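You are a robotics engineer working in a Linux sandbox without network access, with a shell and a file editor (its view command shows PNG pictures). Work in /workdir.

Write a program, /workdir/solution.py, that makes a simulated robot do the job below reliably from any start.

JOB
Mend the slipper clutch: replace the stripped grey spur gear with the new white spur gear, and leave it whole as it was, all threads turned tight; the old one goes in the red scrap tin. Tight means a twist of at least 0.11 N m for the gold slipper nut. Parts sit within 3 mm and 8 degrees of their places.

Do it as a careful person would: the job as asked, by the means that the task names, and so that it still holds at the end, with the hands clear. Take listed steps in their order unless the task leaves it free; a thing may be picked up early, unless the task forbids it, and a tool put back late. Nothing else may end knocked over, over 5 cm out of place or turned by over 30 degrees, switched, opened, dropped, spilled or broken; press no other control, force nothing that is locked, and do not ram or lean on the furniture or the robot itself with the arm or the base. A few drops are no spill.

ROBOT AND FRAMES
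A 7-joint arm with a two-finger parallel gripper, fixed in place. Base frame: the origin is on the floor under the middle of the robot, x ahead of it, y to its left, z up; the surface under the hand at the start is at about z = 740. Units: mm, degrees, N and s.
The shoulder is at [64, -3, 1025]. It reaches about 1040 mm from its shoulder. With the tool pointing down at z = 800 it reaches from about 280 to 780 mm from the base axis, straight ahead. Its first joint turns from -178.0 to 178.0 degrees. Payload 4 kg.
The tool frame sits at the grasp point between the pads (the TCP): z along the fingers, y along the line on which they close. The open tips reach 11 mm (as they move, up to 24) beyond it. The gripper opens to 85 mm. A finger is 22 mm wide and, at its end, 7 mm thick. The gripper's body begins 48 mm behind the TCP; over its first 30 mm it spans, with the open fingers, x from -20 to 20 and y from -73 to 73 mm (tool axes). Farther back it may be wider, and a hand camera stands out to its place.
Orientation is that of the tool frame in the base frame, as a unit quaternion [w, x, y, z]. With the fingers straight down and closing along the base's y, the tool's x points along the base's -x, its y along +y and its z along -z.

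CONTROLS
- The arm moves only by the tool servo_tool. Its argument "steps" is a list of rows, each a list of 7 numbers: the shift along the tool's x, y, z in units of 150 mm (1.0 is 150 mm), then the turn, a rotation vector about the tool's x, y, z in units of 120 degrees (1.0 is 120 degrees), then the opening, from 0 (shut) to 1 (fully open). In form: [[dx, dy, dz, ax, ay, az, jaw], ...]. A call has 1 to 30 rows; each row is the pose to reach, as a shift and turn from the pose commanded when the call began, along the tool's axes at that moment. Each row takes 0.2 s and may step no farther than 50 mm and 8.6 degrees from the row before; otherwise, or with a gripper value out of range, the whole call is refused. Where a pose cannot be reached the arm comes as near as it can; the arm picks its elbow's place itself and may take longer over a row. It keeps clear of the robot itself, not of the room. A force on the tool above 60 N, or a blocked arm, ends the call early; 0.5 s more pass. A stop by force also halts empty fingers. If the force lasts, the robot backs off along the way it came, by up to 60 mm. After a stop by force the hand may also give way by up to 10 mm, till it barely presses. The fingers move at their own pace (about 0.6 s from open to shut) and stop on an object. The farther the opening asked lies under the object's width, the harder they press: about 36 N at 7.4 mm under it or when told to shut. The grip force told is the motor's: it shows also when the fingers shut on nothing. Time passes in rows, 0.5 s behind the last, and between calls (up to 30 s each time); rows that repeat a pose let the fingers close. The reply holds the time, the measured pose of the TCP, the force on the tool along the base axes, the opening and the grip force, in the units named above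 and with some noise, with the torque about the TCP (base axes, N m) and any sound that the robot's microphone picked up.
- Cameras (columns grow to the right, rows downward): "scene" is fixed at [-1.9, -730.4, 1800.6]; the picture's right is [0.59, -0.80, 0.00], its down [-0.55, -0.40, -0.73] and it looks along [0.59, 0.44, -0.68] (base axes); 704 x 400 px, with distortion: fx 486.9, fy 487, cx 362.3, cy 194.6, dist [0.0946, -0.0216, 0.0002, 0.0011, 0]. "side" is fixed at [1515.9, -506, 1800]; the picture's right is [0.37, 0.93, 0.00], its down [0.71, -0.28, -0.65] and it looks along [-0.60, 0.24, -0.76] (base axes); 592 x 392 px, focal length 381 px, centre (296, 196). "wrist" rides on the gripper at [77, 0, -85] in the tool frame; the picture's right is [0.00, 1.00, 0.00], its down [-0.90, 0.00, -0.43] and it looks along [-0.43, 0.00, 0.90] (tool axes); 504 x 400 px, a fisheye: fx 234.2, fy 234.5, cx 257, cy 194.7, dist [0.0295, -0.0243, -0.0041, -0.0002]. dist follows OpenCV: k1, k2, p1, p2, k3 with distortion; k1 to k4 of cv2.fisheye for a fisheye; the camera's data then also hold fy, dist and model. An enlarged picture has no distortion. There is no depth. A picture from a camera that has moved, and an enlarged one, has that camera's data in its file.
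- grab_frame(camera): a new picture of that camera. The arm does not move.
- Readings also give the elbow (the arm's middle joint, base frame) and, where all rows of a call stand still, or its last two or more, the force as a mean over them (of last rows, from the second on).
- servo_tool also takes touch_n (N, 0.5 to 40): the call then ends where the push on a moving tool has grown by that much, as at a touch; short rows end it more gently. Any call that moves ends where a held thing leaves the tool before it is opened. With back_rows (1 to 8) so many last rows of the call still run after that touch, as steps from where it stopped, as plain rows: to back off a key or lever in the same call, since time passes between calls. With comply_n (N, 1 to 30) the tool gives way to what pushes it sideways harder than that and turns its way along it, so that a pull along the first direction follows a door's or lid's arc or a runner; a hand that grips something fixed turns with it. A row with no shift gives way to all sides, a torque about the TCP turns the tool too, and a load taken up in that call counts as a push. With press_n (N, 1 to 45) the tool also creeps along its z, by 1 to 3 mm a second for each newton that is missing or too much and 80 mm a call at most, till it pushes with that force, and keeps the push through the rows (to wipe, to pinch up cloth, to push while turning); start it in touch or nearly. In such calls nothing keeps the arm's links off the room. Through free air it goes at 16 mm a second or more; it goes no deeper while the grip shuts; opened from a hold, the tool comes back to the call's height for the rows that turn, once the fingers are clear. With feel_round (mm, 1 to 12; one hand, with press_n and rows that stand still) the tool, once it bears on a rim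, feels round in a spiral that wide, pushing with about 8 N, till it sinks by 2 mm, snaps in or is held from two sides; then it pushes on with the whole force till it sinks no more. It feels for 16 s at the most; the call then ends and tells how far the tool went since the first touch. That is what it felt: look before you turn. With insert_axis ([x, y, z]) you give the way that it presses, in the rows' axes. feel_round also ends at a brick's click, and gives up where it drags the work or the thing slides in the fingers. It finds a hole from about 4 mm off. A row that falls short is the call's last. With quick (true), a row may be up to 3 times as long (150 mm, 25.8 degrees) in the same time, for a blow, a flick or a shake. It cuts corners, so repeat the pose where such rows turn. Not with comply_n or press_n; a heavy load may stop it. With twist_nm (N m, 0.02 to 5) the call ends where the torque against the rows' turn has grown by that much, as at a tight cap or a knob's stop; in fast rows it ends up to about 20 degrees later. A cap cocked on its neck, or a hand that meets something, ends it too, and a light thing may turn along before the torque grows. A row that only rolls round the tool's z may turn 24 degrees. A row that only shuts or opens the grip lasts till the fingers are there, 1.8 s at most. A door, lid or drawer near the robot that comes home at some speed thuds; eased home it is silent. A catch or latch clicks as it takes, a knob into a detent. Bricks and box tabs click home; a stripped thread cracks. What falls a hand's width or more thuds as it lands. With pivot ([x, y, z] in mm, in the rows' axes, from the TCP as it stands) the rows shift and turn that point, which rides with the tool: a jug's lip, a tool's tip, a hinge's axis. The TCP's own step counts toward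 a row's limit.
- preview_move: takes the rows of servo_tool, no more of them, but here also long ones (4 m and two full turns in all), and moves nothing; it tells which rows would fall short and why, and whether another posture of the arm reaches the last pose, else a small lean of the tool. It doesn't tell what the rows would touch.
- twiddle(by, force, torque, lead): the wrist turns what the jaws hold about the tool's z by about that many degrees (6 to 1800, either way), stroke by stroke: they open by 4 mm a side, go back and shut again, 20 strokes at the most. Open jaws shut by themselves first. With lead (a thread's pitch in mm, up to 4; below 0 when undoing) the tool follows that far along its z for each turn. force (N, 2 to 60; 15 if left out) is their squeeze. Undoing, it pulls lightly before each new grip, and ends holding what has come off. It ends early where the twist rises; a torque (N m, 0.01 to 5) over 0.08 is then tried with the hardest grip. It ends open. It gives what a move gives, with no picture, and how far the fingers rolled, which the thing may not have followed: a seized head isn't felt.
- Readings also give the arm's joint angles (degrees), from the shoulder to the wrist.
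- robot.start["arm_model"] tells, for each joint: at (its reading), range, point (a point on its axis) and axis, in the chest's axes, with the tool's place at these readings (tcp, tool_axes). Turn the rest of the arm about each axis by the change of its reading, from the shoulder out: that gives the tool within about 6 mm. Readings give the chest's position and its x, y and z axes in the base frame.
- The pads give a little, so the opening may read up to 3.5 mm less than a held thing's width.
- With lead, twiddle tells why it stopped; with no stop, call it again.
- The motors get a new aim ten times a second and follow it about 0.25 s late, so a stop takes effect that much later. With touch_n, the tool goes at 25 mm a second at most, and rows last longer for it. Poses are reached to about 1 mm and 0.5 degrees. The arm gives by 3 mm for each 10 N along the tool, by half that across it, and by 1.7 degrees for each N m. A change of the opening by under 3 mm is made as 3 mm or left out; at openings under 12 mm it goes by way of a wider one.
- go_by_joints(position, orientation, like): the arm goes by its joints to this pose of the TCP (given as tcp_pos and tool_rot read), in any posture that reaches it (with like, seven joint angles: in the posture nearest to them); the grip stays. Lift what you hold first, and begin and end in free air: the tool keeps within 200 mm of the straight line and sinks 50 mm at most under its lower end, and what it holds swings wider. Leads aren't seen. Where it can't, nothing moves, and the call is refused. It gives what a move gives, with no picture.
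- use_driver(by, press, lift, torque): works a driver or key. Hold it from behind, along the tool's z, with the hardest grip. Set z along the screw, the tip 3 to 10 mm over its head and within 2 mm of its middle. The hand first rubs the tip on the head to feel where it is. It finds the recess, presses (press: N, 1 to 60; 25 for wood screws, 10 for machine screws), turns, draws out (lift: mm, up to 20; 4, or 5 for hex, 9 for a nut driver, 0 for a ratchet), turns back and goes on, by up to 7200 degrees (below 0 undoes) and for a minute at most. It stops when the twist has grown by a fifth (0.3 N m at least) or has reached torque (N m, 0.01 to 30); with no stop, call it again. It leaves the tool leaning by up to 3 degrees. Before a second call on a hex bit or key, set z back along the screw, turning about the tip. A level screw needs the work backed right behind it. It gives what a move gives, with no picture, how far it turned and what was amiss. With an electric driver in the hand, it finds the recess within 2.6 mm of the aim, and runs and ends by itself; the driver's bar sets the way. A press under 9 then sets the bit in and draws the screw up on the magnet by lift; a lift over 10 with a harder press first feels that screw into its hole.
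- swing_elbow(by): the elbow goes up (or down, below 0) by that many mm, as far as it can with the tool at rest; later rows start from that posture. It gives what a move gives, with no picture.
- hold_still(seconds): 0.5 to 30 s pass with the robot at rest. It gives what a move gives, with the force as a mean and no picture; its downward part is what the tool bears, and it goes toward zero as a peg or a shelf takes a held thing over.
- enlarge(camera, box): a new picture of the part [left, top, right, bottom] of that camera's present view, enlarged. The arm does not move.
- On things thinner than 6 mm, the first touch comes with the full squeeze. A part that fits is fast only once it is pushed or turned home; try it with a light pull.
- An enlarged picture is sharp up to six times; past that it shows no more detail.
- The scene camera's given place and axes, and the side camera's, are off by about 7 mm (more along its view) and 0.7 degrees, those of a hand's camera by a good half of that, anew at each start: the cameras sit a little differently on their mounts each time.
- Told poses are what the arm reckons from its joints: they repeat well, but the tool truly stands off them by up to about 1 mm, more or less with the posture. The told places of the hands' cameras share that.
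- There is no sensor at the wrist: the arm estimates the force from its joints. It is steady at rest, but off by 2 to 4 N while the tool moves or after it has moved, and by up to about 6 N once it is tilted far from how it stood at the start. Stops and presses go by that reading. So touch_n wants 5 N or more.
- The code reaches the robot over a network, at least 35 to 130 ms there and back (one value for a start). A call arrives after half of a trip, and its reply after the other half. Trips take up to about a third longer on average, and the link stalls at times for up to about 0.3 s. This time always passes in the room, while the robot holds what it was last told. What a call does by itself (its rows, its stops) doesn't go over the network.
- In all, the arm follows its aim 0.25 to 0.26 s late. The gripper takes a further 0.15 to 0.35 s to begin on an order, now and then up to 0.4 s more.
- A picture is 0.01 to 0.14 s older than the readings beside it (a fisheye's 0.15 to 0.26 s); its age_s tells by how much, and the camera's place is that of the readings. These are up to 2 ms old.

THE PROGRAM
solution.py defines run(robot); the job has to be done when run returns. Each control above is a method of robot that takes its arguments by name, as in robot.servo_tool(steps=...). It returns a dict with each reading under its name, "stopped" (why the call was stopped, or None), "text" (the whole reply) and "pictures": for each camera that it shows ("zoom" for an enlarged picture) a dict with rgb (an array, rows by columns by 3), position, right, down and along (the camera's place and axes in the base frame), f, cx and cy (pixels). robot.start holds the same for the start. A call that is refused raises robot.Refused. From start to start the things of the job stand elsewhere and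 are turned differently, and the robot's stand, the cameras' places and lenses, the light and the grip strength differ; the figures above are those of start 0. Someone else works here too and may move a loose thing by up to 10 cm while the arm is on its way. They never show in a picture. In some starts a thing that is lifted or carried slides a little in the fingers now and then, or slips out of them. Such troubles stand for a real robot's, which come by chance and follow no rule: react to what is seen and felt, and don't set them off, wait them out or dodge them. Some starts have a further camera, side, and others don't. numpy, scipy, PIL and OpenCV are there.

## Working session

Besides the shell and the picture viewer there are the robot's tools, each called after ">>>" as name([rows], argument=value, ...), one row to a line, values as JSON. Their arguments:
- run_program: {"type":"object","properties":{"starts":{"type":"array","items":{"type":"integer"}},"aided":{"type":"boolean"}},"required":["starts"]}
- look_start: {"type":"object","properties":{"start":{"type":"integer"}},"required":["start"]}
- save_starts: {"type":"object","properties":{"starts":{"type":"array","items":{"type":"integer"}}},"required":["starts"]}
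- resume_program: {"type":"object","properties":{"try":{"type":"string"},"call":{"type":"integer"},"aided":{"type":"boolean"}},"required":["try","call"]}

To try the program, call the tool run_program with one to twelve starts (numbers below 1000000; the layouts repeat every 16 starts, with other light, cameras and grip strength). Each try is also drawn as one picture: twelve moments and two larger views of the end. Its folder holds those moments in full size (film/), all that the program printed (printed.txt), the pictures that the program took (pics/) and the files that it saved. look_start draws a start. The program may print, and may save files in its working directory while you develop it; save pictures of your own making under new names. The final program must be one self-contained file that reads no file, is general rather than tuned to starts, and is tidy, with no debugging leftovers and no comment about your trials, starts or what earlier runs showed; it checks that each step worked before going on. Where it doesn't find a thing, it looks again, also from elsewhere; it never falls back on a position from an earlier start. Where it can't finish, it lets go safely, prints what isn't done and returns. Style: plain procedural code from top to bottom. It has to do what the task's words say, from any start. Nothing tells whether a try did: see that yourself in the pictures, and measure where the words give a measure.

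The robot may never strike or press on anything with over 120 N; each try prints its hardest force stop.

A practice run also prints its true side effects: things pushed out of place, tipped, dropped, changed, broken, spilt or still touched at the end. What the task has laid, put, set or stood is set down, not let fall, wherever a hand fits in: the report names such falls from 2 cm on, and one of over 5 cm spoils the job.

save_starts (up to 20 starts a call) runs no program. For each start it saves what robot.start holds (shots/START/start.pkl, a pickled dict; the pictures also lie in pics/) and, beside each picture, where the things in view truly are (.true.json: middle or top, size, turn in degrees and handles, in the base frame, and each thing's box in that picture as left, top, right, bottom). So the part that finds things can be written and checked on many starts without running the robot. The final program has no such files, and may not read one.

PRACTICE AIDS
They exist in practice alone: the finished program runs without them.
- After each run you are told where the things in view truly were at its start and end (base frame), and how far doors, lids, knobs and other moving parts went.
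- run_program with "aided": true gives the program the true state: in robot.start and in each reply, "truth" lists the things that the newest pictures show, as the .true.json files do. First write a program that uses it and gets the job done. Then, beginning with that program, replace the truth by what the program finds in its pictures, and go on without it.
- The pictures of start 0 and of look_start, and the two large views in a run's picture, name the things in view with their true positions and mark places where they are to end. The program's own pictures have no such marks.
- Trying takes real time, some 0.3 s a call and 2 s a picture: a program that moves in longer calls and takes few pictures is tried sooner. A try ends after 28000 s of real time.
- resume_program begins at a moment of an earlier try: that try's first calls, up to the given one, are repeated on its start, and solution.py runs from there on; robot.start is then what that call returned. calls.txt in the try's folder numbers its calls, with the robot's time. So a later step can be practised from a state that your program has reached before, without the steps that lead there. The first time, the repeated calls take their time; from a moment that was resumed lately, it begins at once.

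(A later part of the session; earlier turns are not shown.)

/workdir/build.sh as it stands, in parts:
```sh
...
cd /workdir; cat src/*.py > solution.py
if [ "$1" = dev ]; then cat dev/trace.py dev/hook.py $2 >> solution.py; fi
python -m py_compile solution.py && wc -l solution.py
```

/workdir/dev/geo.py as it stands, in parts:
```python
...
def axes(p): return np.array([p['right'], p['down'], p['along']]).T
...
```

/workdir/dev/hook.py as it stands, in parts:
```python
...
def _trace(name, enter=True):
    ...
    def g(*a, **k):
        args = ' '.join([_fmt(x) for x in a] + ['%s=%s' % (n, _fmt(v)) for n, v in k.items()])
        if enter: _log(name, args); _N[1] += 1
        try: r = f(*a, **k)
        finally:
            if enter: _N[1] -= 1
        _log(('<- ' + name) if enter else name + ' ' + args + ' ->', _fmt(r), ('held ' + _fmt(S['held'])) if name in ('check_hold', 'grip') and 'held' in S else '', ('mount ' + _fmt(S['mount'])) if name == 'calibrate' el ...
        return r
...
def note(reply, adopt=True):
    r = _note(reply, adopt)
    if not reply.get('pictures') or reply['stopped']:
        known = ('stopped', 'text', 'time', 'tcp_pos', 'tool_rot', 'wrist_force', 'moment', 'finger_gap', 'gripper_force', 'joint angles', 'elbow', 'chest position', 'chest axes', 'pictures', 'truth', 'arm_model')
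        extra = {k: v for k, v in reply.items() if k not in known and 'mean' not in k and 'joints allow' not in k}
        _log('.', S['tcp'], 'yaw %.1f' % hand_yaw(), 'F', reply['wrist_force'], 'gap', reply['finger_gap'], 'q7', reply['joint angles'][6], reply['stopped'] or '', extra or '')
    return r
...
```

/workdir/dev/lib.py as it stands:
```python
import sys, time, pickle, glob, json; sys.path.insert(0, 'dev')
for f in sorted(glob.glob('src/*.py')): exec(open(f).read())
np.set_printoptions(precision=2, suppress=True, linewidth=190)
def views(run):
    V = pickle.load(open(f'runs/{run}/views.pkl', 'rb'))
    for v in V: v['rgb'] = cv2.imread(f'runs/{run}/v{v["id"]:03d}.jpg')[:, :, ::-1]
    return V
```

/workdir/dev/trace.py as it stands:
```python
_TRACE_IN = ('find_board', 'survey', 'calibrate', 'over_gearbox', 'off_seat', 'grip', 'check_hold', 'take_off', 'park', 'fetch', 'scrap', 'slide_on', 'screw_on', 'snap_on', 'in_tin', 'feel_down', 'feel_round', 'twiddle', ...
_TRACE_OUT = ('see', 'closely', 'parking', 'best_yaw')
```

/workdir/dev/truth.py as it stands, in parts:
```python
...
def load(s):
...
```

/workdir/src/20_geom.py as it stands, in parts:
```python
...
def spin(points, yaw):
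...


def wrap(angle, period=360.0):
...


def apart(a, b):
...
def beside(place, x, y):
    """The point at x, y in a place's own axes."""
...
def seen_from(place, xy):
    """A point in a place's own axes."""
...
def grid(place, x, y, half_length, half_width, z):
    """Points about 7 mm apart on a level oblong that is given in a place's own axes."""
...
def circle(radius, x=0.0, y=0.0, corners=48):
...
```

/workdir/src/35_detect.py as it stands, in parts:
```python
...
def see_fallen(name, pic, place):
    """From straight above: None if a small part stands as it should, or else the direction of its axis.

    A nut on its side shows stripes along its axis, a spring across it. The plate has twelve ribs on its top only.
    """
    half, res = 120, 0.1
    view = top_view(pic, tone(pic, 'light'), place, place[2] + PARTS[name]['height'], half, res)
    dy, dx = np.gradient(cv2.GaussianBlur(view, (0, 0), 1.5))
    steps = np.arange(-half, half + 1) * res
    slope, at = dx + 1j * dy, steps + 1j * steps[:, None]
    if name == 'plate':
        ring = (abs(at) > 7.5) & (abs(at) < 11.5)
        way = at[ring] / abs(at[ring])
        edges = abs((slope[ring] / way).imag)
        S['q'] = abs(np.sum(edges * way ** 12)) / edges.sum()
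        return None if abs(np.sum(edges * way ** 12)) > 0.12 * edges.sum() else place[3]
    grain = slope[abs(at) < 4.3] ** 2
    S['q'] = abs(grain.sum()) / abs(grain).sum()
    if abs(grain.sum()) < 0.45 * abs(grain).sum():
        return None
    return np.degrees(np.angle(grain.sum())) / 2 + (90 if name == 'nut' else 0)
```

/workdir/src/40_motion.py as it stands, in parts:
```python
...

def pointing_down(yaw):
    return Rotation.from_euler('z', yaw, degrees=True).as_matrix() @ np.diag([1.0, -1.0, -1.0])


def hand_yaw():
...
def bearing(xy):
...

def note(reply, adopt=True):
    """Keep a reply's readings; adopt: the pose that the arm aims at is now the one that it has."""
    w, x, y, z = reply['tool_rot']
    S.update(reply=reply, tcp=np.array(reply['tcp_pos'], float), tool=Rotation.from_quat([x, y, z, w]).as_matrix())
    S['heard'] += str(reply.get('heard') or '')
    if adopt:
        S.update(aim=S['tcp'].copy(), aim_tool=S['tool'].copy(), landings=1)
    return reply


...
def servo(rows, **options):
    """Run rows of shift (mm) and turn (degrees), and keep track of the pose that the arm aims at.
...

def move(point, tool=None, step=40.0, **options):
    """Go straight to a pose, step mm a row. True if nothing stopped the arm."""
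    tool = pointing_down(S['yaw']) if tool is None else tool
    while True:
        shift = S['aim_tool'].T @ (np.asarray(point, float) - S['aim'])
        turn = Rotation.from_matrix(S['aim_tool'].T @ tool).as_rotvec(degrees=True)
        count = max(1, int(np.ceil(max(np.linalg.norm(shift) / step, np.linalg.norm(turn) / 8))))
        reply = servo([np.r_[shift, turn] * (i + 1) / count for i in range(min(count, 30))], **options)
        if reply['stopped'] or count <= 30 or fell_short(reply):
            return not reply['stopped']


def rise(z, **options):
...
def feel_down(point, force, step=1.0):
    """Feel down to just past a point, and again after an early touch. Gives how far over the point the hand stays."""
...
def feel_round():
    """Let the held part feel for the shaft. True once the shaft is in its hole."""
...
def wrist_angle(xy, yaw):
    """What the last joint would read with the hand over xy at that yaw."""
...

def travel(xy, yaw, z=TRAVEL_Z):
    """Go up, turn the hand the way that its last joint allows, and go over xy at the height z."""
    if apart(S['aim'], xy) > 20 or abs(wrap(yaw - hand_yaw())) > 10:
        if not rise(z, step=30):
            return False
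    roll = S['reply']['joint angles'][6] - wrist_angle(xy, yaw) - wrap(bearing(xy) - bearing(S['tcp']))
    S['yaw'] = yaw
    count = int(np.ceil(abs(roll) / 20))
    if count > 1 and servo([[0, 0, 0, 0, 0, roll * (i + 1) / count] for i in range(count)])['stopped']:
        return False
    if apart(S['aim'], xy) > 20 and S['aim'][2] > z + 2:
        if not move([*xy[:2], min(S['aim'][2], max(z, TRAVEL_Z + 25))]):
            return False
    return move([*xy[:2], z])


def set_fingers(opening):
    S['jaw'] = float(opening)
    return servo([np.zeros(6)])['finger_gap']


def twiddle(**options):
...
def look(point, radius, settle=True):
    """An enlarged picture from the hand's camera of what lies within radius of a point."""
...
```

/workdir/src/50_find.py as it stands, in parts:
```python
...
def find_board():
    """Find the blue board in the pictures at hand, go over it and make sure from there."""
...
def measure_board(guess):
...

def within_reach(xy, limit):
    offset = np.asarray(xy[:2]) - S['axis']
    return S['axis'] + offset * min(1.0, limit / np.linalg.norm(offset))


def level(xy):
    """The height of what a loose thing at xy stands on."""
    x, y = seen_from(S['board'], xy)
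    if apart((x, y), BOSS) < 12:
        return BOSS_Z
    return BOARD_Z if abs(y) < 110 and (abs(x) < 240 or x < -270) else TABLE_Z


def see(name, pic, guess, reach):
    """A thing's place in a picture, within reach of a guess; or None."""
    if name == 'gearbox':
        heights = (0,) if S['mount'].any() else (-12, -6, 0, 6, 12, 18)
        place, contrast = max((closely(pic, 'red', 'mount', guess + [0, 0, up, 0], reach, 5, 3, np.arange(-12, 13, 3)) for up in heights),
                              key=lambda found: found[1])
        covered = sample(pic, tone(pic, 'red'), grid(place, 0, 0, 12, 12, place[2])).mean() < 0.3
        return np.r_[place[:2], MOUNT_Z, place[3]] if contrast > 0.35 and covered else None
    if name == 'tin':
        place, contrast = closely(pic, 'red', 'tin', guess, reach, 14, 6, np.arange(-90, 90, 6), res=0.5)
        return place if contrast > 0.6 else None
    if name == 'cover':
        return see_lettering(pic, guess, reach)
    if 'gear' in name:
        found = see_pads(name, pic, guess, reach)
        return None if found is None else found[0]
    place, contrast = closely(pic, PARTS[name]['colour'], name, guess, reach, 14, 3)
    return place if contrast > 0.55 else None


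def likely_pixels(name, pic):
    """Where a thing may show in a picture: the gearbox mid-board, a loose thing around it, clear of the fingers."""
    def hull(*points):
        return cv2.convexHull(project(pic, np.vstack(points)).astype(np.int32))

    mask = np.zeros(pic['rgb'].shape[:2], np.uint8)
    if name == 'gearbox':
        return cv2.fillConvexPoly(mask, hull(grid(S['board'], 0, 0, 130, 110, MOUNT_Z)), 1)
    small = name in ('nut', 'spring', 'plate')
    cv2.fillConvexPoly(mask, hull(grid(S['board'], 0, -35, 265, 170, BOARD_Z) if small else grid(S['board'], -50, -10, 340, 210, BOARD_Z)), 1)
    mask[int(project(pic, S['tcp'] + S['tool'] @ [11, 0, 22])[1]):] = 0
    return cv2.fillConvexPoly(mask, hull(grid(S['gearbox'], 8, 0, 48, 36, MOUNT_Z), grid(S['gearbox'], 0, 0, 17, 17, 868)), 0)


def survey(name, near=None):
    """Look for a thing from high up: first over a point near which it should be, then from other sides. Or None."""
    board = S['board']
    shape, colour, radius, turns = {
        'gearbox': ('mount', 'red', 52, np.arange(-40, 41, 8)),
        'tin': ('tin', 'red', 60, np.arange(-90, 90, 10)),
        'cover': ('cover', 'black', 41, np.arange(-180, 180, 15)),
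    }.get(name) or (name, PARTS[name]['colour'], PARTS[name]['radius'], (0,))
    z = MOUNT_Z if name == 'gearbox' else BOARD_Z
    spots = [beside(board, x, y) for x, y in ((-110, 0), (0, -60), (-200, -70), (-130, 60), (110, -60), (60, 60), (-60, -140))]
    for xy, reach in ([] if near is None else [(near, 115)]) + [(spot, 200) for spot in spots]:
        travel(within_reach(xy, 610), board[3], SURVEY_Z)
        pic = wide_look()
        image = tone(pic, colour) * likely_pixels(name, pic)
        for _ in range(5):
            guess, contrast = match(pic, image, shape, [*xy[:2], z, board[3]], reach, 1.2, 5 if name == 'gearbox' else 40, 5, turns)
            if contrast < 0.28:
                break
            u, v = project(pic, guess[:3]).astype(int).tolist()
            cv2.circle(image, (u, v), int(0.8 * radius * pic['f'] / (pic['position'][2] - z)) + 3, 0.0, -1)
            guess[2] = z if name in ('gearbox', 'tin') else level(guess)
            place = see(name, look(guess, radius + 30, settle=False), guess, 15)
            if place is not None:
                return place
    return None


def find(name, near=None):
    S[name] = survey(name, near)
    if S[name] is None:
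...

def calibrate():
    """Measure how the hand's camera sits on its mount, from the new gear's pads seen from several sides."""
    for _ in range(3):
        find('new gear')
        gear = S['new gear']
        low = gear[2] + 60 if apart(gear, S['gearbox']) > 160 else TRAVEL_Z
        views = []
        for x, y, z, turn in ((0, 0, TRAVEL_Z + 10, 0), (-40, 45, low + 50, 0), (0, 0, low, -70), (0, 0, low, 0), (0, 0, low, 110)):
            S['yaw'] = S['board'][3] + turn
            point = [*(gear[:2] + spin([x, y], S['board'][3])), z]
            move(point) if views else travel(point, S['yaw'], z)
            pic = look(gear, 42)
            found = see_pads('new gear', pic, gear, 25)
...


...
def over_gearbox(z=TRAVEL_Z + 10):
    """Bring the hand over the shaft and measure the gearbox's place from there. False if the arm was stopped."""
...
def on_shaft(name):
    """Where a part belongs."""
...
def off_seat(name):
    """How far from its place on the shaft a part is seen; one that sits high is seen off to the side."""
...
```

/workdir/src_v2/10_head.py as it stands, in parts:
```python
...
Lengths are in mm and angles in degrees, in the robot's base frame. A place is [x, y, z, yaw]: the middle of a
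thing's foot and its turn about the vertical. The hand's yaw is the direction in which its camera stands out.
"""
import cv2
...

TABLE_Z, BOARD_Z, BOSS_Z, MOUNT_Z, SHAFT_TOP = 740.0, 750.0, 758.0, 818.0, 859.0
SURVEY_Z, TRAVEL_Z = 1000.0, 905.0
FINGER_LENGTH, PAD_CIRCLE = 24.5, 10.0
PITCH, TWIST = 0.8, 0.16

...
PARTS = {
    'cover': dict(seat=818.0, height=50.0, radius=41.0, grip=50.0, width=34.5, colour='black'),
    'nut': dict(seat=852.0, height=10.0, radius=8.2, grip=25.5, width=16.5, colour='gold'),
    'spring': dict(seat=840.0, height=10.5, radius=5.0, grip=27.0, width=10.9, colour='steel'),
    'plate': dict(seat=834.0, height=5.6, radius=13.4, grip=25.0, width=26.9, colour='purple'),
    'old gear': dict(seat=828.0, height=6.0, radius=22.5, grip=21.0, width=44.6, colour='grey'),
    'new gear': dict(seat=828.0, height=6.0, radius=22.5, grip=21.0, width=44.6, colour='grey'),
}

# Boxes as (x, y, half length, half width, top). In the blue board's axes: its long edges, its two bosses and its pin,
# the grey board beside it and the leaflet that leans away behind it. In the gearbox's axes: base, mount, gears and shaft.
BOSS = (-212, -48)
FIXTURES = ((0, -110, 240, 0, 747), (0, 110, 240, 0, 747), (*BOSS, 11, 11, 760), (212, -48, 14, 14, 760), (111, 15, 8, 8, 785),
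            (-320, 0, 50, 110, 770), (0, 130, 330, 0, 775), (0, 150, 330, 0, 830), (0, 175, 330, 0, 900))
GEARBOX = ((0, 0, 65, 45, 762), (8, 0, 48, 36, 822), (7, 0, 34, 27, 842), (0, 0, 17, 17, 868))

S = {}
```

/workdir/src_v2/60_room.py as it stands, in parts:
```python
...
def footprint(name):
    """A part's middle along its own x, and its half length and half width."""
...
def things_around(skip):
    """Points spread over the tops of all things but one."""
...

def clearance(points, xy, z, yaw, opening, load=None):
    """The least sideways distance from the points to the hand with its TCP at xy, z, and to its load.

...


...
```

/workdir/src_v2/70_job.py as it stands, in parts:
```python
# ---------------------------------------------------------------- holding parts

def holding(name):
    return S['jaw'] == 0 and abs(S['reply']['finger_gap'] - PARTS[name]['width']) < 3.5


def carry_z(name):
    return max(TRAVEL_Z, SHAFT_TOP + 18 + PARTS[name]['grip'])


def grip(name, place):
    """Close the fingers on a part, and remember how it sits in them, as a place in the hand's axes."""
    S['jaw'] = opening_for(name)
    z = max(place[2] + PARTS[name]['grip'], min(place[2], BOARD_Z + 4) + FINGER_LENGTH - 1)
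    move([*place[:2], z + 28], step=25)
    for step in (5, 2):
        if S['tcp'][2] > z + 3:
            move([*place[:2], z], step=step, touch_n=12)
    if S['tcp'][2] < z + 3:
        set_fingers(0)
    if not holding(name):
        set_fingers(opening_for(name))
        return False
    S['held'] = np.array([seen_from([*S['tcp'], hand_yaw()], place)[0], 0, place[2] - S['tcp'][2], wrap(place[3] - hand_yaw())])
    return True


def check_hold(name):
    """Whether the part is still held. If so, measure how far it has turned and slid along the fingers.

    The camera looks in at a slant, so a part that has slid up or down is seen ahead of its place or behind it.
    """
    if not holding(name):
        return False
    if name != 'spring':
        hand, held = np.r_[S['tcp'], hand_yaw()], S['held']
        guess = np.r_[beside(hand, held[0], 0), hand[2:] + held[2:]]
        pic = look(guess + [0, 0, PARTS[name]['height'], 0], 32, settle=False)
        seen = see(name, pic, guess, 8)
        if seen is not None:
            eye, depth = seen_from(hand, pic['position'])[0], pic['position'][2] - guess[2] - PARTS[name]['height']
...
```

View /workdir/m.png

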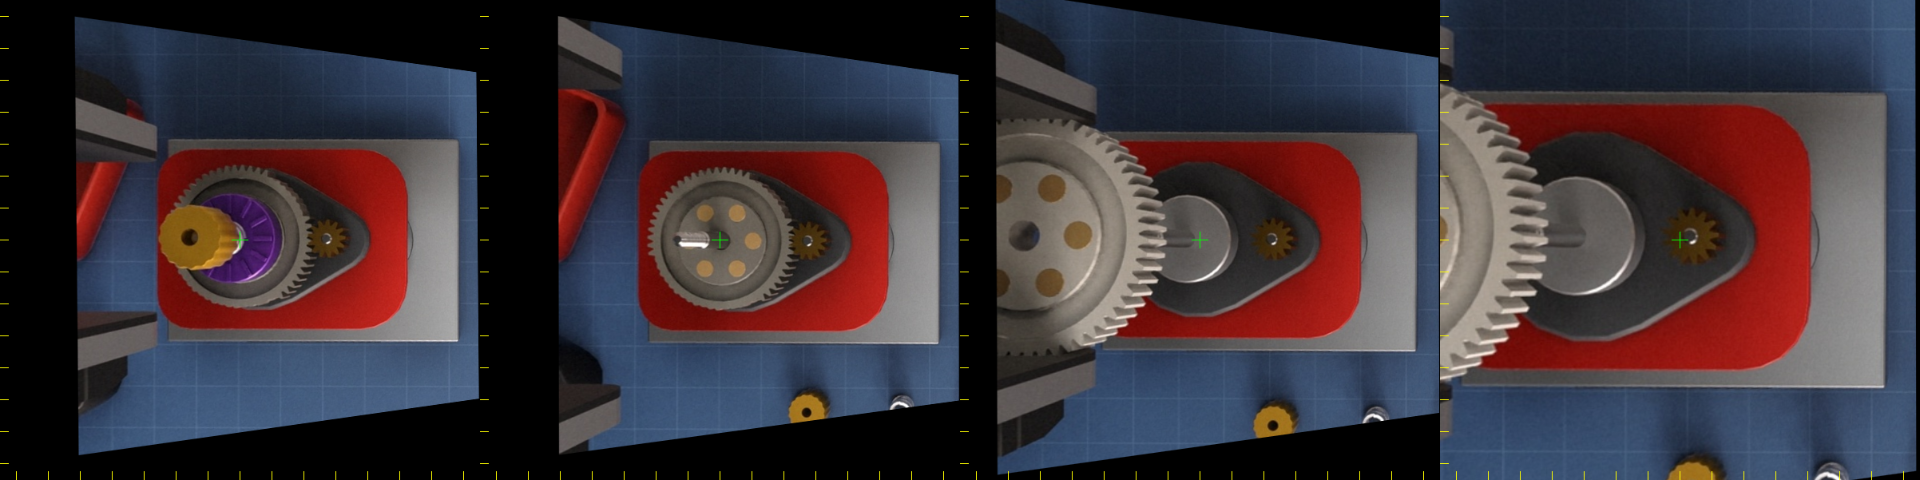

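```bash
cd /workdir; python - <<'E'
import pickle,numpy as np
for i in (0,1,2,3,5,8,13,21,30):
    s=pickle.load(open(f'shots/{i}/start.pkl','rb')); print(i,s['chest position'],s['arm_model']['point'][1], end='; ')
print(s['arm_model']['range'])
E
python - <<'E'
def sub(f,a,b,n=1):
    s=open(f).read(); assert s.count(a)>=1,(f,a); open(f,'w').write(s.replace(a,b) if n==0 else s.replace(a,b,n))
import os; os.chdir('/workdir')
# head
sub('src/10_head.py',"""TABLE_Z, BOARD_Z, BOSS_Z, MOUNT_Z, SHAFT_TOP = 740.0, 750.0, 758.0, 818.0, 859.0
SURVEY_Z, TRAVEL_Z = 1000.0, 905.0
FINGER_LENGTH, PAD_CIRCLE = 24.5, 10.0
""","""TABLE_Z, BOARD_Z, BASE_Z, BOSS_Z, MOUNT_Z, SHAFT_TOP = 740.0, 750.0, 756.0, 758.0, 818.0, 859.0
SURVEY_Z, TRAVEL_Z, REACH = 1000.0, 905.0, 690.0
FINGER_LENGTH, CAMERA_OFFSET, PAD_CIRCLE = 24.5, 77.0, 10.0
LEAN_BACK, LEAN_OVER, LEAN_FAR = 66.0, -42.0, 18.0
""")
sub('src/10_head.py',"""thing's foot and its turn about the vertical. The hand's yaw is the direction in which its camera stands out.
""","""thing's foot and its turn about the vertical. The hand's yaw is the direction in which its camera stands out, and
its lean is how far it tilts back from that side.
""")
sub('src/10_head.py',"""    'new gear': dict(seat=828.0, height=6.0, radius=22.5, grip=21.0, width=44.6, colour='grey'),
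}
""","""    'new gear': dict(seat=828.0, height=6.0, radius=22.5, grip=21.0, width=44.6, colour='grey'),
}
SMALL = ('nut', 'spring', 'plate')
""")
sub('src/10_head.py',"(*BOSS, 11, 11, 760)","(*BOSS, 11, 11, 757)")
sub('src/10_head.py',"GEARBOX = ((0, 0, 65, 45, 762), (8, 0, 48, 36, 822), (7, 0, 34, 27, 842), (0, 0, 17, 17, 868))",
 "GEARBOX = ((0, 0, 65, 45, 762), (7, 0, 45, 33, 822), (6, 0, 28, 22, 836), (0, 0, 8, 8, 862))")
# detect
sub('src/35_detect.py',"""        S['q'] = abs(np.sum(edges * way ** 12)) / edges.sum()
""","")
sub('src/35_detect.py',"""    S['q'] = abs(grain.sum()) / abs(grain).sum()
""","")
sub('src/35_detect.py',"< 0.45 * abs(grain).sum()","< 0.3 * abs(grain).sum()")
# motion
sub('src/40_motion.py',"""def pointing_down(yaw):
    return Rotation.from_euler('z', yaw, degrees=True).as_matrix() @ np.diag([1.0, -1.0, -1.0])
""","""def pointing_down(yaw, lean=0.0):
    return Rotation.from_euler('ZY', [yaw, -lean], degrees=True).as_matrix() @ np.diag([1.0, -1.0, -1.0])
""")
sub('src/40_motion.py','''def move(point, tool=None, step=40.0, **options):
    """Go straight to a pose, step mm a row. True if nothing stopped the arm."""
    tool = pointing_down(S['yaw']) if tool is None else tool
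''','''def move(point, step=40.0, **options):
    """Go straight to a point and to the yaw and lean that are set, step mm a row. True if nothing stopped the arm."""
    tool = pointing_down(S['yaw'], S['lean'])
''')
s=open('src/40_motion.py').read(); a=s.index('def travel('); b=s.index('def set_fingers')
s=s[:a]+'''def straighten():
    """Bring a leaning hand upright, where it can be so."""
    if S['lean']:
        S['lean'] = 0.0
        move([*within_reach(S['aim'], REACH - 30), S['aim'][2]])


def travel(xy, yaw, z=TRAVEL_Z, lean=0.0):
    """Go up, turn the hand the way that its last joint allows, and go over xy at the height z."""
    if lean or S['lean'] or apart(S['aim'], xy) > 20 or abs(wrap(yaw - hand_yaw())) > 10:
        if not rise(z, step=30):
            return False
        if S['tcp'][2] < min(z, TRAVEL_Z) - 12:
            raise RuntimeError('the hand does not come up')
    straighten()
    roll = S['reply']['joint angles'][6] - wrist_angle(xy, yaw) - wrap(bearing(xy) - bearing(S['tcp']))
    S['yaw'] = yaw
    count = int(np.ceil(abs(roll) / 20))
    if count > 1 and servo([[0, 0, 0, 0, 0, roll * (i + 1) / count] for i in range(count)])['stopped']:
        return False
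    S['lean'] = lean
    if apart(S['aim'], xy) > 20 and S['aim'][2] > z + 2:
        if not move([*xy[:2], min(S['aim'][2], max(z, TRAVEL_Z + 25))]):
            return False
    return move([*xy[:2], z])


'''+s[b:]
w='''def within_reach(xy, limit):
    offset = np.asarray(xy[:2]) - S['axis']
    return S['axis'] + offset * min(1.0, limit / np.linalg.norm(offset))


'''
s=s.replace("def note(reply",w+"def note(reply"); open('src/40_motion.py','w').write(s)
sub('src/50_find.py',w,"")
# find
s=open('src/50_find.py').read(); a=s.index('def level('); b=s.index('def see(name')
s=s[:a]+'''def level(name, xy):
    """The height of what a loose part at xy stands on."""
    x, y = seen_from(S['gearbox'], xy)
    if abs(x - 7) < 43 and abs(y) < 31:
        return max([MOUNT_Z + 2] + [part['seat'] + part['height'] for part in PARTS.values()
                                    if MOUNT_Z < part['seat'] < PARTS[name]['seat'] and part['radius'] > np.hypot(x, y)])
    if abs(x) < 65 and abs(y) < 45:
        return BASE_Z
    x, y = seen_from(S['board'], xy)
    if apart((x, y), BOSS) < 12:
        return BOSS_Z
    return BOARD_Z if abs(y) < 110 and (abs(x) < 240 or x < -270) else TABLE_Z


'''+s[b:]
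s=s.replace("""    small = name in ('nut', 'spring', 'plate')
    cv2.fillConvexPoly(mask, hull(grid(S['board'], 0, -35, 265, 170, BOARD_Z) if small else grid(S['board'], -50, -10, 340, 210, BOARD_Z)), 1)
""","""    area = (0, -35, 265, 170) if name in ('nut', 'spring') else (-50, -10, 340, 210)
    cv2.fillConvexPoly(mask, hull(grid(S['board'], *area, BOARD_Z)), 1)
""")
s=s.replace("guess[2] = z if name in ('gearbox', 'tin') else level(guess)","guess[2] = level(name, guess) if name in PARTS else z")
s=s.replace("""            if place is not None:
                return place
    return None
""","""            if place is not None:
                return place
    if name not in PARTS or not over_gearbox():
        return None
    middle = np.r_[beside(S['gearbox'], 7, 0), MOUNT_Z + 8, S['gearbox'][3]]
    return see(name, look(middle, 65, settle=False), middle, 45)
""")
s=s.replace('''"""Look for a thing from high up: first over a point near which it should be, then from other sides. Or None."""''',
'''"""Look for a thing: first over a point near which it should be, then from other sides, last on the gearbox. Or None."""''')
s=s.replace('''def calibrate():''','''def locate(name):
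    """Measure a loose part's place from straight above; where it has gone from there, look for it. Gives the picture."""
    part, yaw = PARTS[name], S['board'][3]
    for _ in range(5):
        place = S[name]
        travel(within_reach(place[:2] - spin([CAMERA_OFFSET, 0], yaw), REACH - 10), yaw, max(TRAVEL_Z, place[2] + 90))
        pic = look(place + [0, 0, part['height'], 0], part['radius'] + 25)
        seen = see(name, pic, place, 15)
        if seen is None:
            find(name, place)
            continue
        S[name] = np.r_[seen[:2], level(name, seen), seen[3]]
        if np.linalg.norm(S[name][:3] - place[:3]) < 10:
            return pic
    raise RuntimeError(f'the {name} is not seen clearly')


def calibrate():''')
open('src/50_find.py','w').write(s)
# room
s=open('src/60_room.py').read(); a=s.index('def clearance(')
s=s[:a]+'''def hand_boxes(name, lean):
    """The hand, open for a part, as boxes (x, half length, half width, bottom) from the middle of its fingertips."""
    half = opening_for(name) / 2
    fingertips, fingers = [(0, 11, half + 9, -1.5)], [(0, 14, half + 24, up) for up in (12, 30)]
    knuckles = [(0, 20, 73, up) for up in (45, 70)]
    wrist = [(0, 46, 46, up) for up in range(95, 350, 30)]
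    camera = [(75, 30, 38, up) for up in (85, 115)]
    c, s = np.cos(np.radians(lean)), np.sin(np.radians(lean))
    return [(x * c - (up + 15) * s, half_length * c + 15 * abs(s), half_width, up * c + x * s - (half_length - 11) * abs(s))
            for x, half_length, half_width, up in fingertips + fingers + knuckles + (wrist if lean else wrist[:1]) + camera]


def clearance(points, place, yaw, boxes):
    """The least sideways distance from the points to boxes that stand over a place."""
    x, y = spin(points[:, :2] - place[:2], -yaw).T
    least = 99.0
    for middle, half_length, half_width, bottom in boxes:
        high = points[:, 2] > place[2] + bottom
        if high.any():
            gaps = np.maximum([abs(x[high] - middle) - half_length, abs(y[high]) - half_width], 0)
            least = min(least, np.hypot(*gaps).min())
    return least


def opening_for(name):
    return PARTS[name]['width'] + 14


def tips_over(name, place):
    """Where the fingertips are when they grip a part at a place."""
    return np.r_[place[:2], max(place[2] + PARTS[name]['grip'] - FINGER_LENGTH, min(place[2], BOARD_Z + 4) - 1)]


def best_yaw(name, tips, yaws, lean=0.0, skip=None):
    """Of the yaws, in the order of liking, the first that leaves the hand good room around a part, or else the roomiest."""
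    points = things_around(skip or name)
    points = points[np.linalg.norm(points[:, :2] - tips[:2], axis=1) > PARTS[name]['radius']]
    yaws = [yaw for yaw in yaws if abs(wrist_angle(tips, yaw)) < 165] or yaws
    room = [min(clearance(points, tips, yaw, hand_boxes(name, lean)), 8) for yaw in yaws]
    return yaws[int(np.argmax(room))]


def parking(name, lean=0.0):
    """The freest place for a part near the gearbox, on the board or just before it; its yaw is that of the hand.

    A leaning hand has its room out over the table's front edge.
    """
    board = S['board']
    points = things_around(name)
    middle, half_length, half_width = footprint(name)
    boxes = hand_boxes(name, lean) + [(middle, half_length + 4, half_width + 4, FINGER_LENGTH - PARTS[name]['grip'] - 4)]
    busy = [S['tin']] + ([] if S.get('new gear') is None else [S['new gear']])
    spots = [(x, y) for x in range(-200, 101, 6) for y in (*range(-90, 91, 6), -142)] + ([BOSS] if 'gear' in name else [])
    best, best_worth = None, -np.inf
    for x, y in spots:
        xy = beside(board, x, y)
        z, distance = level(name, xy), apart(xy, S['axis'])
        liking = (0.04 * min(*(apart(xy, other) for other in busy), 70 + half_length) - 0.02 * np.hypot(x, y)
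                  - 0.03 * max(x, 0) - 0.02 * max(y, 0) - 0.05 * max(distance - 600, 0) - (3 if y < -110 else 0))
        for turn in (np.sign(lean) * 90,) if lean else (0, -90, 90, 180):
            across = spin([[middle - half_length, half_width], [middle + half_length, -half_width]], turn)[:, 1] + y
            if (liking + 12 > best_worth and (abs(across).max() < 100 or abs(across + 142).max() < 20) and z <= BOSS_Z
                    and 340 < distance < REACH - 5 and abs(wrist_angle(xy, board[3] + turn)) < 160):
                room = clearance(points, tips_over(name, [*xy, z]), board[3] + turn, boxes)
                worth = liking + min(room, 12) - (20 if room < 2 else 0) - 0.01 * abs(turn)
                if worth > best_worth:
                    best, best_worth = np.array([*xy, z, board[3] + turn]), worth
    if best is None:
        raise RuntimeError(f'there is no room for the {name}')
    return best


'''
open('src/60_room.py','w').write(s)
E
```

```text
0 [-0.1, 0.0, 1024.6] [64.1, -3.5, 0.0]; 1 [0.2, -0.1, 1025.1] [64.4, 3.0, 0.0]; 2 [-0.0, -0.2, 1024.8] [56.9, -4.4, 0.0]; 3 [-0.1, 0.1, 1024.8] [54.6, -0.2, 0.0]; 5 [0.1, 0.0, 1024.7] [59.2, -5.3, 0.0]; 8 [-0.2, -0.1, 1024.8] [57.7, -4.9, 0.0]; 13 [0.0, -0.1, 1024.8] [60.2, -5.4, 0.0]; 21 [-0.2, -0.2, 1024.7] [56.4, -4.0, 0.0]; 30 [-0.2, 0.1, 1024.8] [55.2, -2.3, 0.0]; [[-175.0, 175.0], [-126.0, 126.0], [-175.0, 175.0], [2.0, 145.0], [-175.0, 175.0], [-117.0, 117.0], [-175.0, 175.0]]
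```

```bash
cd /workdir; python - <<'E'
def sub(f,a,b,n=1):
    s=open(f).read(); assert s.count(a)>=1,(f,a); open(f,'w').write(s.replace(a,b) if n==0 else s.replace(a,b,n))
sub('src/10_head.py',"(*BOSS, 11, 11, 757)","(*BOSS, 11, 11, 752)")
sub('src/60_room.py',"""    fingertips, fingers = [(0, 11, half + 9, -1.5)], [(0, 14, half + 24, up) for up in (12, 30)]
""","""    fingers = [(0, 11, half + 9, -1.5), (0, 14, half + 24, 12), (0, 14, 62, 30)]
""")
sub('src/60_room.py',"in fingertips + fingers + knuckles","in fingers + knuckles")
sub('src/60_room.py',"""    boxes = hand_boxes(name, lean) + [(middle, half_length + 4, half_width + 4, FINGER_LENGTH - PARTS[name]['grip'] - 4)]
""","""    boxes = hand_boxes(name, lean) + [(middle, half_length + 4, half_width + 4, min(FINGER_LENGTH - PARTS[name]['grip'], 0) - 1)]
""")
open('src/70_job.py','w').write('''# ---------------------------------------------------------------- holding parts

def holding(name):
    return S['jaw'] == 0 and abs(S['reply']['finger_gap'] - PARTS[name]['width']) < 3.5


def carry_z(name):
    return max(TRAVEL_Z, SHAFT_TOP + 18 + PARTS[name]['grip'])


def tcp_over(tips, ahead=0.0):
    """Where the TCP has to be for the fingertips to come down to a point, which then lies that far ahead of their middle."""
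    c, s = np.cos(np.radians(S['lean'])), np.sin(np.radians(S['lean']))
    return tips + [*spin([-ahead - FINGER_LENGTH * s, 0], S['yaw']), FINGER_LENGTH * c + 11 * abs(s)]


def grip(name, place, ahead=0.0):
    """Close the fingers on a part, and remember how it sits in them, as a place in the hand's axes."""
    S['jaw'] = opening_for(name)
    point = tcp_over(tips_over(name, place), ahead)
    move(point + [0, 0, 28], step=25)
    for step in (5, 2):
        if S['tcp'][2] > point[2] + 2:
            move(point, step=step, touch_n=12)
    if S['tcp'][2] < point[2] + 5:
        set_fingers(0)
    if not holding(name):
        set_fingers(opening_for(name))
        return False
    S['held'] = np.array([seen_from([*S['tcp'], hand_yaw()], place)[0], 0, place[2] - S['tcp'][2], wrap(place[3] - hand_yaw())])
    S['gripped_at'] = S['held'][2]
    return True


def let_go(name, spare=9):
    set_fingers(PARTS[name]['width'] + spare)
    rise(S['tcp'][2] + 30, step=6)


def lift(name, z):
    """Lift the held part, unless the gearbox's weight comes with it. True if it is held at the end."""
    start = S['aim'].copy()
    rise(start[2] + 8, step=2)
    if S['reply']['wrist_force'][2] < -8 and apart(start, S['gearbox']) < 50:
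        move(start, step=2)
        let_go(name)
    return holding(name) and rise(z, step=4) and holding(name)


def slid(name):
    """Measure how the held part sits now. Gives how far it has slid along the fingers: endless if it is gone.

    The camera looks in at a slant, so a part that has slid up or down is seen ahead of its place or behind it.
    """
    if not holding(name):
        return np.inf
    hand, held = np.r_[S['tcp'], hand_yaw()], S['held']
    if name != 'spring':
        guess = np.r_[beside(hand, held[0], 0), hand[2:] + held[2:]]
        pic = look(guess + [0, 0, PARTS[name]['height'], 0], 36, settle=False)
        seen = see(name, pic, guess, 14)
        if seen is not None:
            eye, depth = seen_from(hand, pic['position'])[0], pic['position'][2] - guess[2] - PARTS[name]['height']
            held[2] += depth * (1 - (eye - held[0]) / (eye - seen_from(hand, seen)[0]))
            held[3] = wrap(seen[3] - hand[3])
    return abs(held[2] - S['gripped_at'])


def tcp_for(place, floor):
    """Where the TCP has to be for the held part to be at a place, as far as a floor under the fingertips allows."""
    return np.r_[place[:2] - spin(S['held'][:2], S['yaw']), max(place[2] - S['held'][2], floor + FINGER_LENGTH - 2)]


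def take_off(name):
    """Take a part off the shaft."""
    S['jaw'] = opening_for(name)
    if not (over_gearbox() and grip(name, on_shaft(name))):
        return False
    if name == 'nut':
        if not any('come off' in twiddle(by=-1800, lead=-PITCH, force=30) for _ in range(4)):
            return False
        S['held'][0] = seen_from([*S['tcp'], hand_yaw()], S['gearbox'])[0]
    return lift(name, carry_z(name) - 10)


def pick_up(name, yaws):
    """Take a close look at a loose part that stands as it should, and pick it up."""
    part, place = PARTS[name], S[name]
    S['jaw'] = opening_for(name)
    if not (travel(place, best_yaw(name, tips_over(name, place), yaws)) and move([*place[:2], place[2] + part['grip'] + 45])):
        return False
    seen = see(name, look(place + [0, 0, part['height'] / 2, 0], part['radius'] + 25), place, 15)
    return seen is not None and apart(seen, place) < 6 and grip(name, seen) and lift(name, S['tcp'][2] + 16)


def move_leaning(name, yaws, first, second, ahead):
    """Grip a loose part with the hand at one lean and set it down with the hand at another, which tips it by as much."""
    place, goal = S[name], parking(name, second)
    S['jaw'] = opening_for(name)
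    if (travel(place, best_yaw(name, tips_over(name, place), yaws, first), lean=first) and grip(name, place, ahead)
            and lift(name, S['tcp'][2] + 16) and travel(goal, goal[3], carry_z(name), second)):
        point = tcp_over(tips_over(name, goal), ahead * np.cos(np.radians(second)))
        move(point + [0, 0, 35], step=20)
        move(point + [0, 0, 12], step=5, touch_n=12)
        feel_down(point - [0, 0, 2], 6)
        let_go(name, 14)
        S[name] = goal


def fetch(name):
    """Pick a loose part up. One that lies on its side or face is stood up first, and one that is far off brought near."""
    turns = np.array([0, 180, 30, -30, 60, -60, 90, -90, 120, -120, 150, -150])
    for _ in range(8):
        pic = locate(name)
        place = S[name]
        axis = see_fallen(name, pic, place) if name in SMALL else None
        if apart(place, S['axis']) > REACH + 90:
            raise RuntimeError(f'the {name} is out of reach')
        if apart(place, S['axis']) > REACH:
            move_leaning(name, bearing(place) + np.array([0, 25, -25]), LEAN_FAR, LEAN_FAR, -5)
        elif axis is None:
            if pick_up(name, (S['board'][3] if 'gear' in name else place[3]) + turns):
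                S[name] = None
                return True
            turns = np.roll(turns, -2)
        elif name != 'plate':
            move_leaning(name, axis + np.array([0, 180]), 0, LEAN_BACK, -5)
        elif pick_up(name, place[3] + turns) and park(name, LEAN_OVER):
            move_leaning(name, [S['board'][3] - 90], LEAN_OVER, LEAN_BACK, 8)
        if holding(name):
            return False
    raise RuntimeError(f'the {name} cannot be picked up')


# ---------------------------------------------------------------- putting parts down

def park(name, room_to_lean=0.0):
    """Set the held part down on a free place of the board."""
    part = PARTS[name]
    for tries_left in (3, 2, 1, 0):
        place = parking(name, room_to_lean)
        if not (travel(place, place[3], carry_z(name)) and move(tcp_for(place, place[2]) + [0, 0, 55])):
            return False
        note(S['robot'].hold_still(seconds=0.5), adopt=False)
        if slid(name) == np.inf:
            return False
        point = tcp_for(place, place[2])
        move(point + [0, 0, 12], step=5, touch_n=12)
        high = feel_down(point, 5)
        if not holding(name):
            return False
        if high < (10 if name == 'spring' else 5) or not tries_left:
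            break
        S['blocked'].append(place)
    let_go(name)
    rise(point[2] + 45)
    place[3] += S['held'][3]
    S[name] = see(name, look(place + [0, 0, part['height'] / 2, 0], part['radius'] + 25), place, 15)
    return S[name] is not None


def over_tin():
    """Bring the hand beside the tin, with the fingers along its length, and measure it. False if the arm was stopped."""
    for _ in range(4):
        tin = S['tin']
        yaws = tin[3] + 90 + np.array([0, 180, 20, -20, 160, 200, 35, -35, 145, 215])
        yaws = sorted(yaws, key=lambda yaw: abs(wrap(yaw - tin[3] - 90, 180)) + abs(wrap(yaw - S['board'][3])) / 20)
        yaw = best_yaw('old gear', tin + [0, 0, 2, 0], yaws, skip='tin')
        if not travel(tin[:2] - spin([45, 0], yaw), yaw):
            return False
        seen = see('tin', look(tin + [0, 0, 15, 0], 105), tin, 40)
        if seen is None:
            find('tin', tin)
            continue
        S['tin'] = seen
        if apart(seen, tin) < 10 and abs(wrap(seen[3] - tin[3], 180)) < 12:
            return True
    raise RuntimeError('the tin is not seen clearly')


def in_tin(name):
    if not over_tin():
        return False
    floor = S['tin'] + [0, 0, 4, 0]
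    return see(name, look(floor, 50, settle=False), floor, 22) is not None


def scrap(name):
    """Lay the held part in the tin."""
    if not over_tin() or slid(name) == np.inf:
        return False
    point = tcp_for(np.r_[S['tin'][:2], TABLE_Z + 4], TABLE_Z + 4)
    move(point + [0, 0, 70])
    move(point + [0, 0, 40], step=15)
    high = feel_down(point, 5, step=1.5)
    if high > 22 or not holding(name):
        return False
    let_go(name, 5)
    return in_tin(name)


def ready_over_shaft(name):
    """Bring the held part over the shaft. True if it still sits well in the fingers."""
    return over_gearbox(carry_z(name)) and slid(name) < 6


def slide_on(name):
    """Slide the held part down the shaft to its seat."""
    if not ready_over_shaft(name):
        return False
    place = on_shaft(name)
    if name == 'new gear':
        S['yaw'] = place[3] - wrap(S['held'][3], 60)
    point = tcp_for(place, MOUNT_Z + 4 if name == 'new gear' else place[2])
    move(point + [0, 0, SHAFT_TOP + 10 - place[2]], step=10)
    near_enough = 10 if name == 'spring' else 2
    for _ in range(3):
        if feel_down(point, 8, step=2) < near_enough or not holding(name):
            break
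        feel_round()
        point[:2] = S['tcp'][:2]
    if S['tcp'][2] > point[2] + max(near_enough, 5) or not holding(name):
        return False
    let_go(name)
    return off_seat(name) < 1.8


def screw_on(name):
    """Feel the held nut onto the shaft's tip and turn it till two goes running end at the twist asked for."""
    if not ready_over_shaft(name):
        return False
    tip = tcp_for(np.r_[S['gearbox'][:2], SHAFT_TOP], MOUNT_Z)
    move(tip + [0, 0, 7], step=10)
    feel_down(tip - [0, 0, 4], 5)
    if not (holding(name) and (feel_round() or S['tcp'][2] < tip[2] - 2.2) and holding(name)):
        return False
    tight = 0
    for _ in range(7):
        why = twiddle(by=1080, lead=PITCH, force=30, torque=TWIST)
        tight = tight + 1 if 'torque' in why else 0
        if tight == 2 or 'nothing' in why:
            break
    let_go(name)
    return tight == 2 and off_seat(name) < 1.4


def snap_on(name):
    """Set the held cover on its rim, and push on its top with shut fingers till it is heard to snap home."""
    if not ready_over_shaft(name):
        return False
    place = on_shaft(name)
    S.update(yaw=place[3] - S['held'][3], heard='')
    point = tcp_for(place, MOUNT_Z)
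    move(point + [0, 0, 48], step=10)
    move(point + [0, 0, 10], step=4, touch_n=8)
    if feel_down(point, 6) > 5 or not holding(name):
        return False
    let_go(name, 14)
    if off_seat(name) > 4:
        return False
    set_fingers(0)
    top = np.r_[beside(S['gearbox'], 3, 0), place[2] + PARTS[name]['height'] + FINGER_LENGTH]
    move(top + [0, 0, 8], step=10)
    feel_down(top, 5)
    for force in (30, 38, 45):
        if 'snap' not in S['heard']:
            servo([np.zeros(6)] * 12, press_n=force)
    move(S['aim'] + [0, 0, 35], step=10)
    S['jaw'] = opening_for(name)
    return off_seat(name) < 2 and 'snap' in S['heard']


# ---------------------------------------------------------------- the job

def bring(name, put):
    """Take a part up and put it where it has to go. After a miss, set it down afresh or find it, and try again.

    S[name] is the place where a part lies loose, and None while it is on the shaft or in the hand.
    """
    S['part'] = name
    for attempt in range(6):
        if attempt:
            near = S['tcp'].copy()
            if not (holding(name) and lift(name, carry_z(name)) and park(name)):
                if holding(name):
                    continue
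                set_fingers(opening_for(name))
                rise(carry_z(name), step=10)
                if put is scrap and in_tin(name):
                    return
                S[name] = None if off_seat(name) < 5 else survey(name, near)
        if (take_off(name) if S.get(name) is None else fetch(name)) and put(name):
            return
    raise RuntimeError(f'the {name} does not get to its place')


def get_bearings():
    find_board()
    find('gearbox')
    calibrate()
    measure_board(S['board'])
    find('gearbox')
    find('tin')


def leave():
    """Set down what is held, and take the hand clear."""
    name = S.get('part')
    try:
        if name and holding(name) and lift(name, carry_z(name)):
            park(name)
    except (RuntimeError, S['robot'].Refused) as trouble:
        print('Not set down on a free place:', trouble)
    if name and holding(name):
        feel_down(np.r_[S['aim'][:2], TABLE_Z + FINGER_LENGTH], 6, step=4)
        let_go(name)
    rise(TRAVEL_Z + 35, step=15)


def run(robot):
    S.clear()
    S.update(robot=robot, mount=np.zeros(6), jaw=85.0, lean=0.0, heard='', blocked=[],
             axis=np.array(robot.start['arm_model']['point'][0][:2]))
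    note(robot.start)
    S['yaw'] = hand_yaw()
    S['lens'] = dict(robot.start['pictures']['wrist'], tool=S['tool'], tcp=S['tcp'])
    steps = [('cover', park), ('nut', park), ('spring', park), ('plate', park), ('old gear', scrap),
             ('new gear', slide_on), ('plate', slide_on), ('spring', slide_on), ('nut', screw_on), ('cover', snap_on)]
    try:
        get_bearings()
        while steps:
            bring(*steps[0])
            del steps[0]
        if not in_tin('old gear'):
            find('old gear', S['tin'])
            bring('old gear', scrap)
        print('Done.')
    except (RuntimeError, robot.Refused) as trouble:
        print(f'Not done: {trouble}. Left to do:', ', '.join(f'{name} ({put.__name__})' for name, put in steps) or 'old gear (scrap)')
    leave()
''')
sub('dev/trace.py',"'check_hold'","'slid', 'locate', 'pick_up', 'move_leaning', 'lift'")
sub('dev/trace.py',"'closely', ","'closely', 'see_fallen', ")
sub('dev/hook.py',"('check_hold', 'grip')","('slid', 'grip')")
sub('dev/hook.py',"'q7', reply['joint angles'][6]","'q7', reply['joint angles'][6], ('lean %d q %s' % (S['lean'], np.round(reply['joint angles']).astype(int).tolist())) if S.get('lean') else ''")
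E
cat dev/t_park.py
```

```text
exec(open('dev/lib.py').read())
rng=np.random.default_rng(1)
L=[((704,-21,-45),None),((383,-462,-90),None),((433,-562,-90),None),((668,14,-45),None),((739,-56,-45),None),((704,50,-45),None),((433,-412,-90),None),((562,433,0),None)]
tins=[(-130,50,20),(-188,62,0),(-135,68,5),(-150,45,70),(-90,-115,5),(-160,40,30),(-130,-30,40),(-120,0,0)]
ims=[]
for (bx,by,byaw),_ in L[::2]+L[-1:]:
  row=[]
  for tx,ty,tt in tins:
    S.clear(); B=np.array([bx,by,750,byaw],float)
    S.update(board=B,gearbox=B+[0,0,68,0],tin=np.r_[beside(B,tx,ty),750,byaw+tt],blocked=[],axis=np.array([0.,0]),tcp=np.r_[B[:2],905],tool=pointing_down(byaw))
    S['reply']={'joint angles':[0]*6+[byaw-bearing(B)]}; S['new gear']=np.r_[beside(B,-212,-48),758,byaw]
    im=np.full((175,230,3),255,np.uint8); px=lambda p:(int((seen_from(B,p)[0]+260)/1.8),int((130-seen_from(B,p)[1])/1.8))
    for p in things_around(''): cv2.circle(im,px(p),1,(150,150,150),-1)
    out=[]; t=time.time()
    for n in ('cover','nut','spring','plate'):
        try: p=parking(n)
        except RuntimeError: out.append('NONE'); continue
        x,hl,hw=footprint(n); r=clearance(things_around(n),p,p[2]+PARTS[n]['grip'],p[3],opening_for(n),(x,hl+4,hw+4,-99))
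        S[n]=p; out.append('%.0f'%r); cv2.circle(im,px(p),int(hw/1.8),(0,0,255),1); cv2.line(im,px(p),px(beside(p,30,0)),(255,0,0),1)
    t=time.time()-t
    y=best_yaw('tin',S['tin'],776,50,S['tin'][3]+90+np.array([0,180,20,-20,160,200,35,-35,145,215])); out.append('t%.0f'%clearance(things_around('tin'),S['tin'],776,y,50))
    for n in ('new gear','plate','spring','nut','cover'):
        if n not in S: continue
        p=S[n]; y=best_yaw(n,p,p[2]+PARTS[n]['grip'],opening_for(n),p[3]+np.array([0,180,30,-30,60,-60,90,-90,120,-120,150,-150])); out.append('%.0f'%wrap(y-p[3])); S[n]=None
    cv2.putText(im,' '.join(out),(2,172),0,.38,(0,0,0),1); row.append(im)
  ims.append(np.hstack(row)); print(t)
cv2.imwrite('m.png',np.vstack(ims))
```

```bash
cd /workdir; cat > dev/t_park.py <<'E'
exec(open('dev/lib.py').read())
L=[(704,-21,-45),(433,-562,-90),(739,-56,-45),(383,-462,-90),(562,433,0)]
tins=[(-130,50,20),(-188,62,0),(-135,68,5),(-150,45,70),(-100,-115,5),(-145,46,-83),(-130,-30,40),(-120,0,0)]
ims=[]
for bx,by,byaw in L:
  row=[]
  for tx,ty,tt in tins:
    S.clear(); B=np.array([bx,by,750,byaw],float)
    S.update(board=B,gearbox=B+[0,0,68,0],tin=np.r_[beside(B,tx,ty),750,byaw+tt],blocked=[],axis=np.array([60.,0]),tcp=np.r_[B[:2],905],tool=pointing_down(byaw))
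    S['reply']={'joint angles':[0]*6+[byaw-bearing(B)]}; S['new gear']=np.r_[beside(B,-212,-48),758,byaw]
    im=np.full((190,230,3),255,np.uint8); px=lambda p:(int((seen_from(B,p)[0]+260)/1.8),int((130-seen_from(B,p)[1])/1.8))
    for p in things_around(''): cv2.circle(im,px(p),1,(170,170,170),-1)
    out=[]; t=time.time()
    def room(n,p,lean=0):
        x,hl,hw=footprint(n); return clearance(things_around(n),tips_over(n,p),p[3],hand_boxes(n,lean)+[(x,hl+4,hw+4,min(FINGER_LENGTH - PARTS[n]['grip'], 0) - 1)])
    for n in ('cover','nut','spring','plate'):
        try: p=parking(n)
        except RuntimeError: out.append('NONE'); continue
        r=room(n,p); S[n]=p; out.append('%.0f'%r); cv2.circle(im,px(p),int(footprint(n)[2]/1.8),(0,0,255),1); cv2.line(im,px(p),px(beside(p,30,0)),(255,0,0),1)
    t=time.time()-t; o2=[]
    for n,lean,col in (('spring',66,(0,160,0)),('plate',-42,(200,0,200)),('plate',66,(200,200,0)),('new gear',0,(0,140,255))):
        try: p=parking(n,lean); o2.append('%.0f'%room(n,p,lean)); cv2.drawMarker(im,px(p),col,0,9,2)
        except RuntimeError: o2.append('NONE')
    y=best_yaw('old gear',S['tin']+[0,0,2,0],S['tin'][3]+90+np.array([0,180,20,-20,160,200,35,-35,145,215]),skip='tin'); out.append('t%.0f'%clearance(things_around('tin'),S['tin']+[0,0,2,0],y,hand_boxes('old gear',0)))
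    for n in ('new gear','plate','spring','nut','cover'):
        if n not in S: continue
        p=S[n]; y=best_yaw(n,tips_over(n,p),p[3]+np.array([0,180,30,-30,60,-60,90,-90,120,-120,150,-150])); out.append('%.0f'%wrap(y-p[3])); S[n]=None
    cv2.putText(im,' '.join(out),(2,172),0,.38,(0,0,0),1); cv2.putText(im,' '.join(o2),(2,186),0,.38,(0,100,0),1); row.append(im)
  ims.append(np.hstack(row)); print(t)
cv2.imwrite('m.png',np.vstack(ims))
E
python dev/t_park.py
```

```text
4.854111671447754
2.895659923553467
3.8084049224853516
5.112237453460693
4.921505451202393
```

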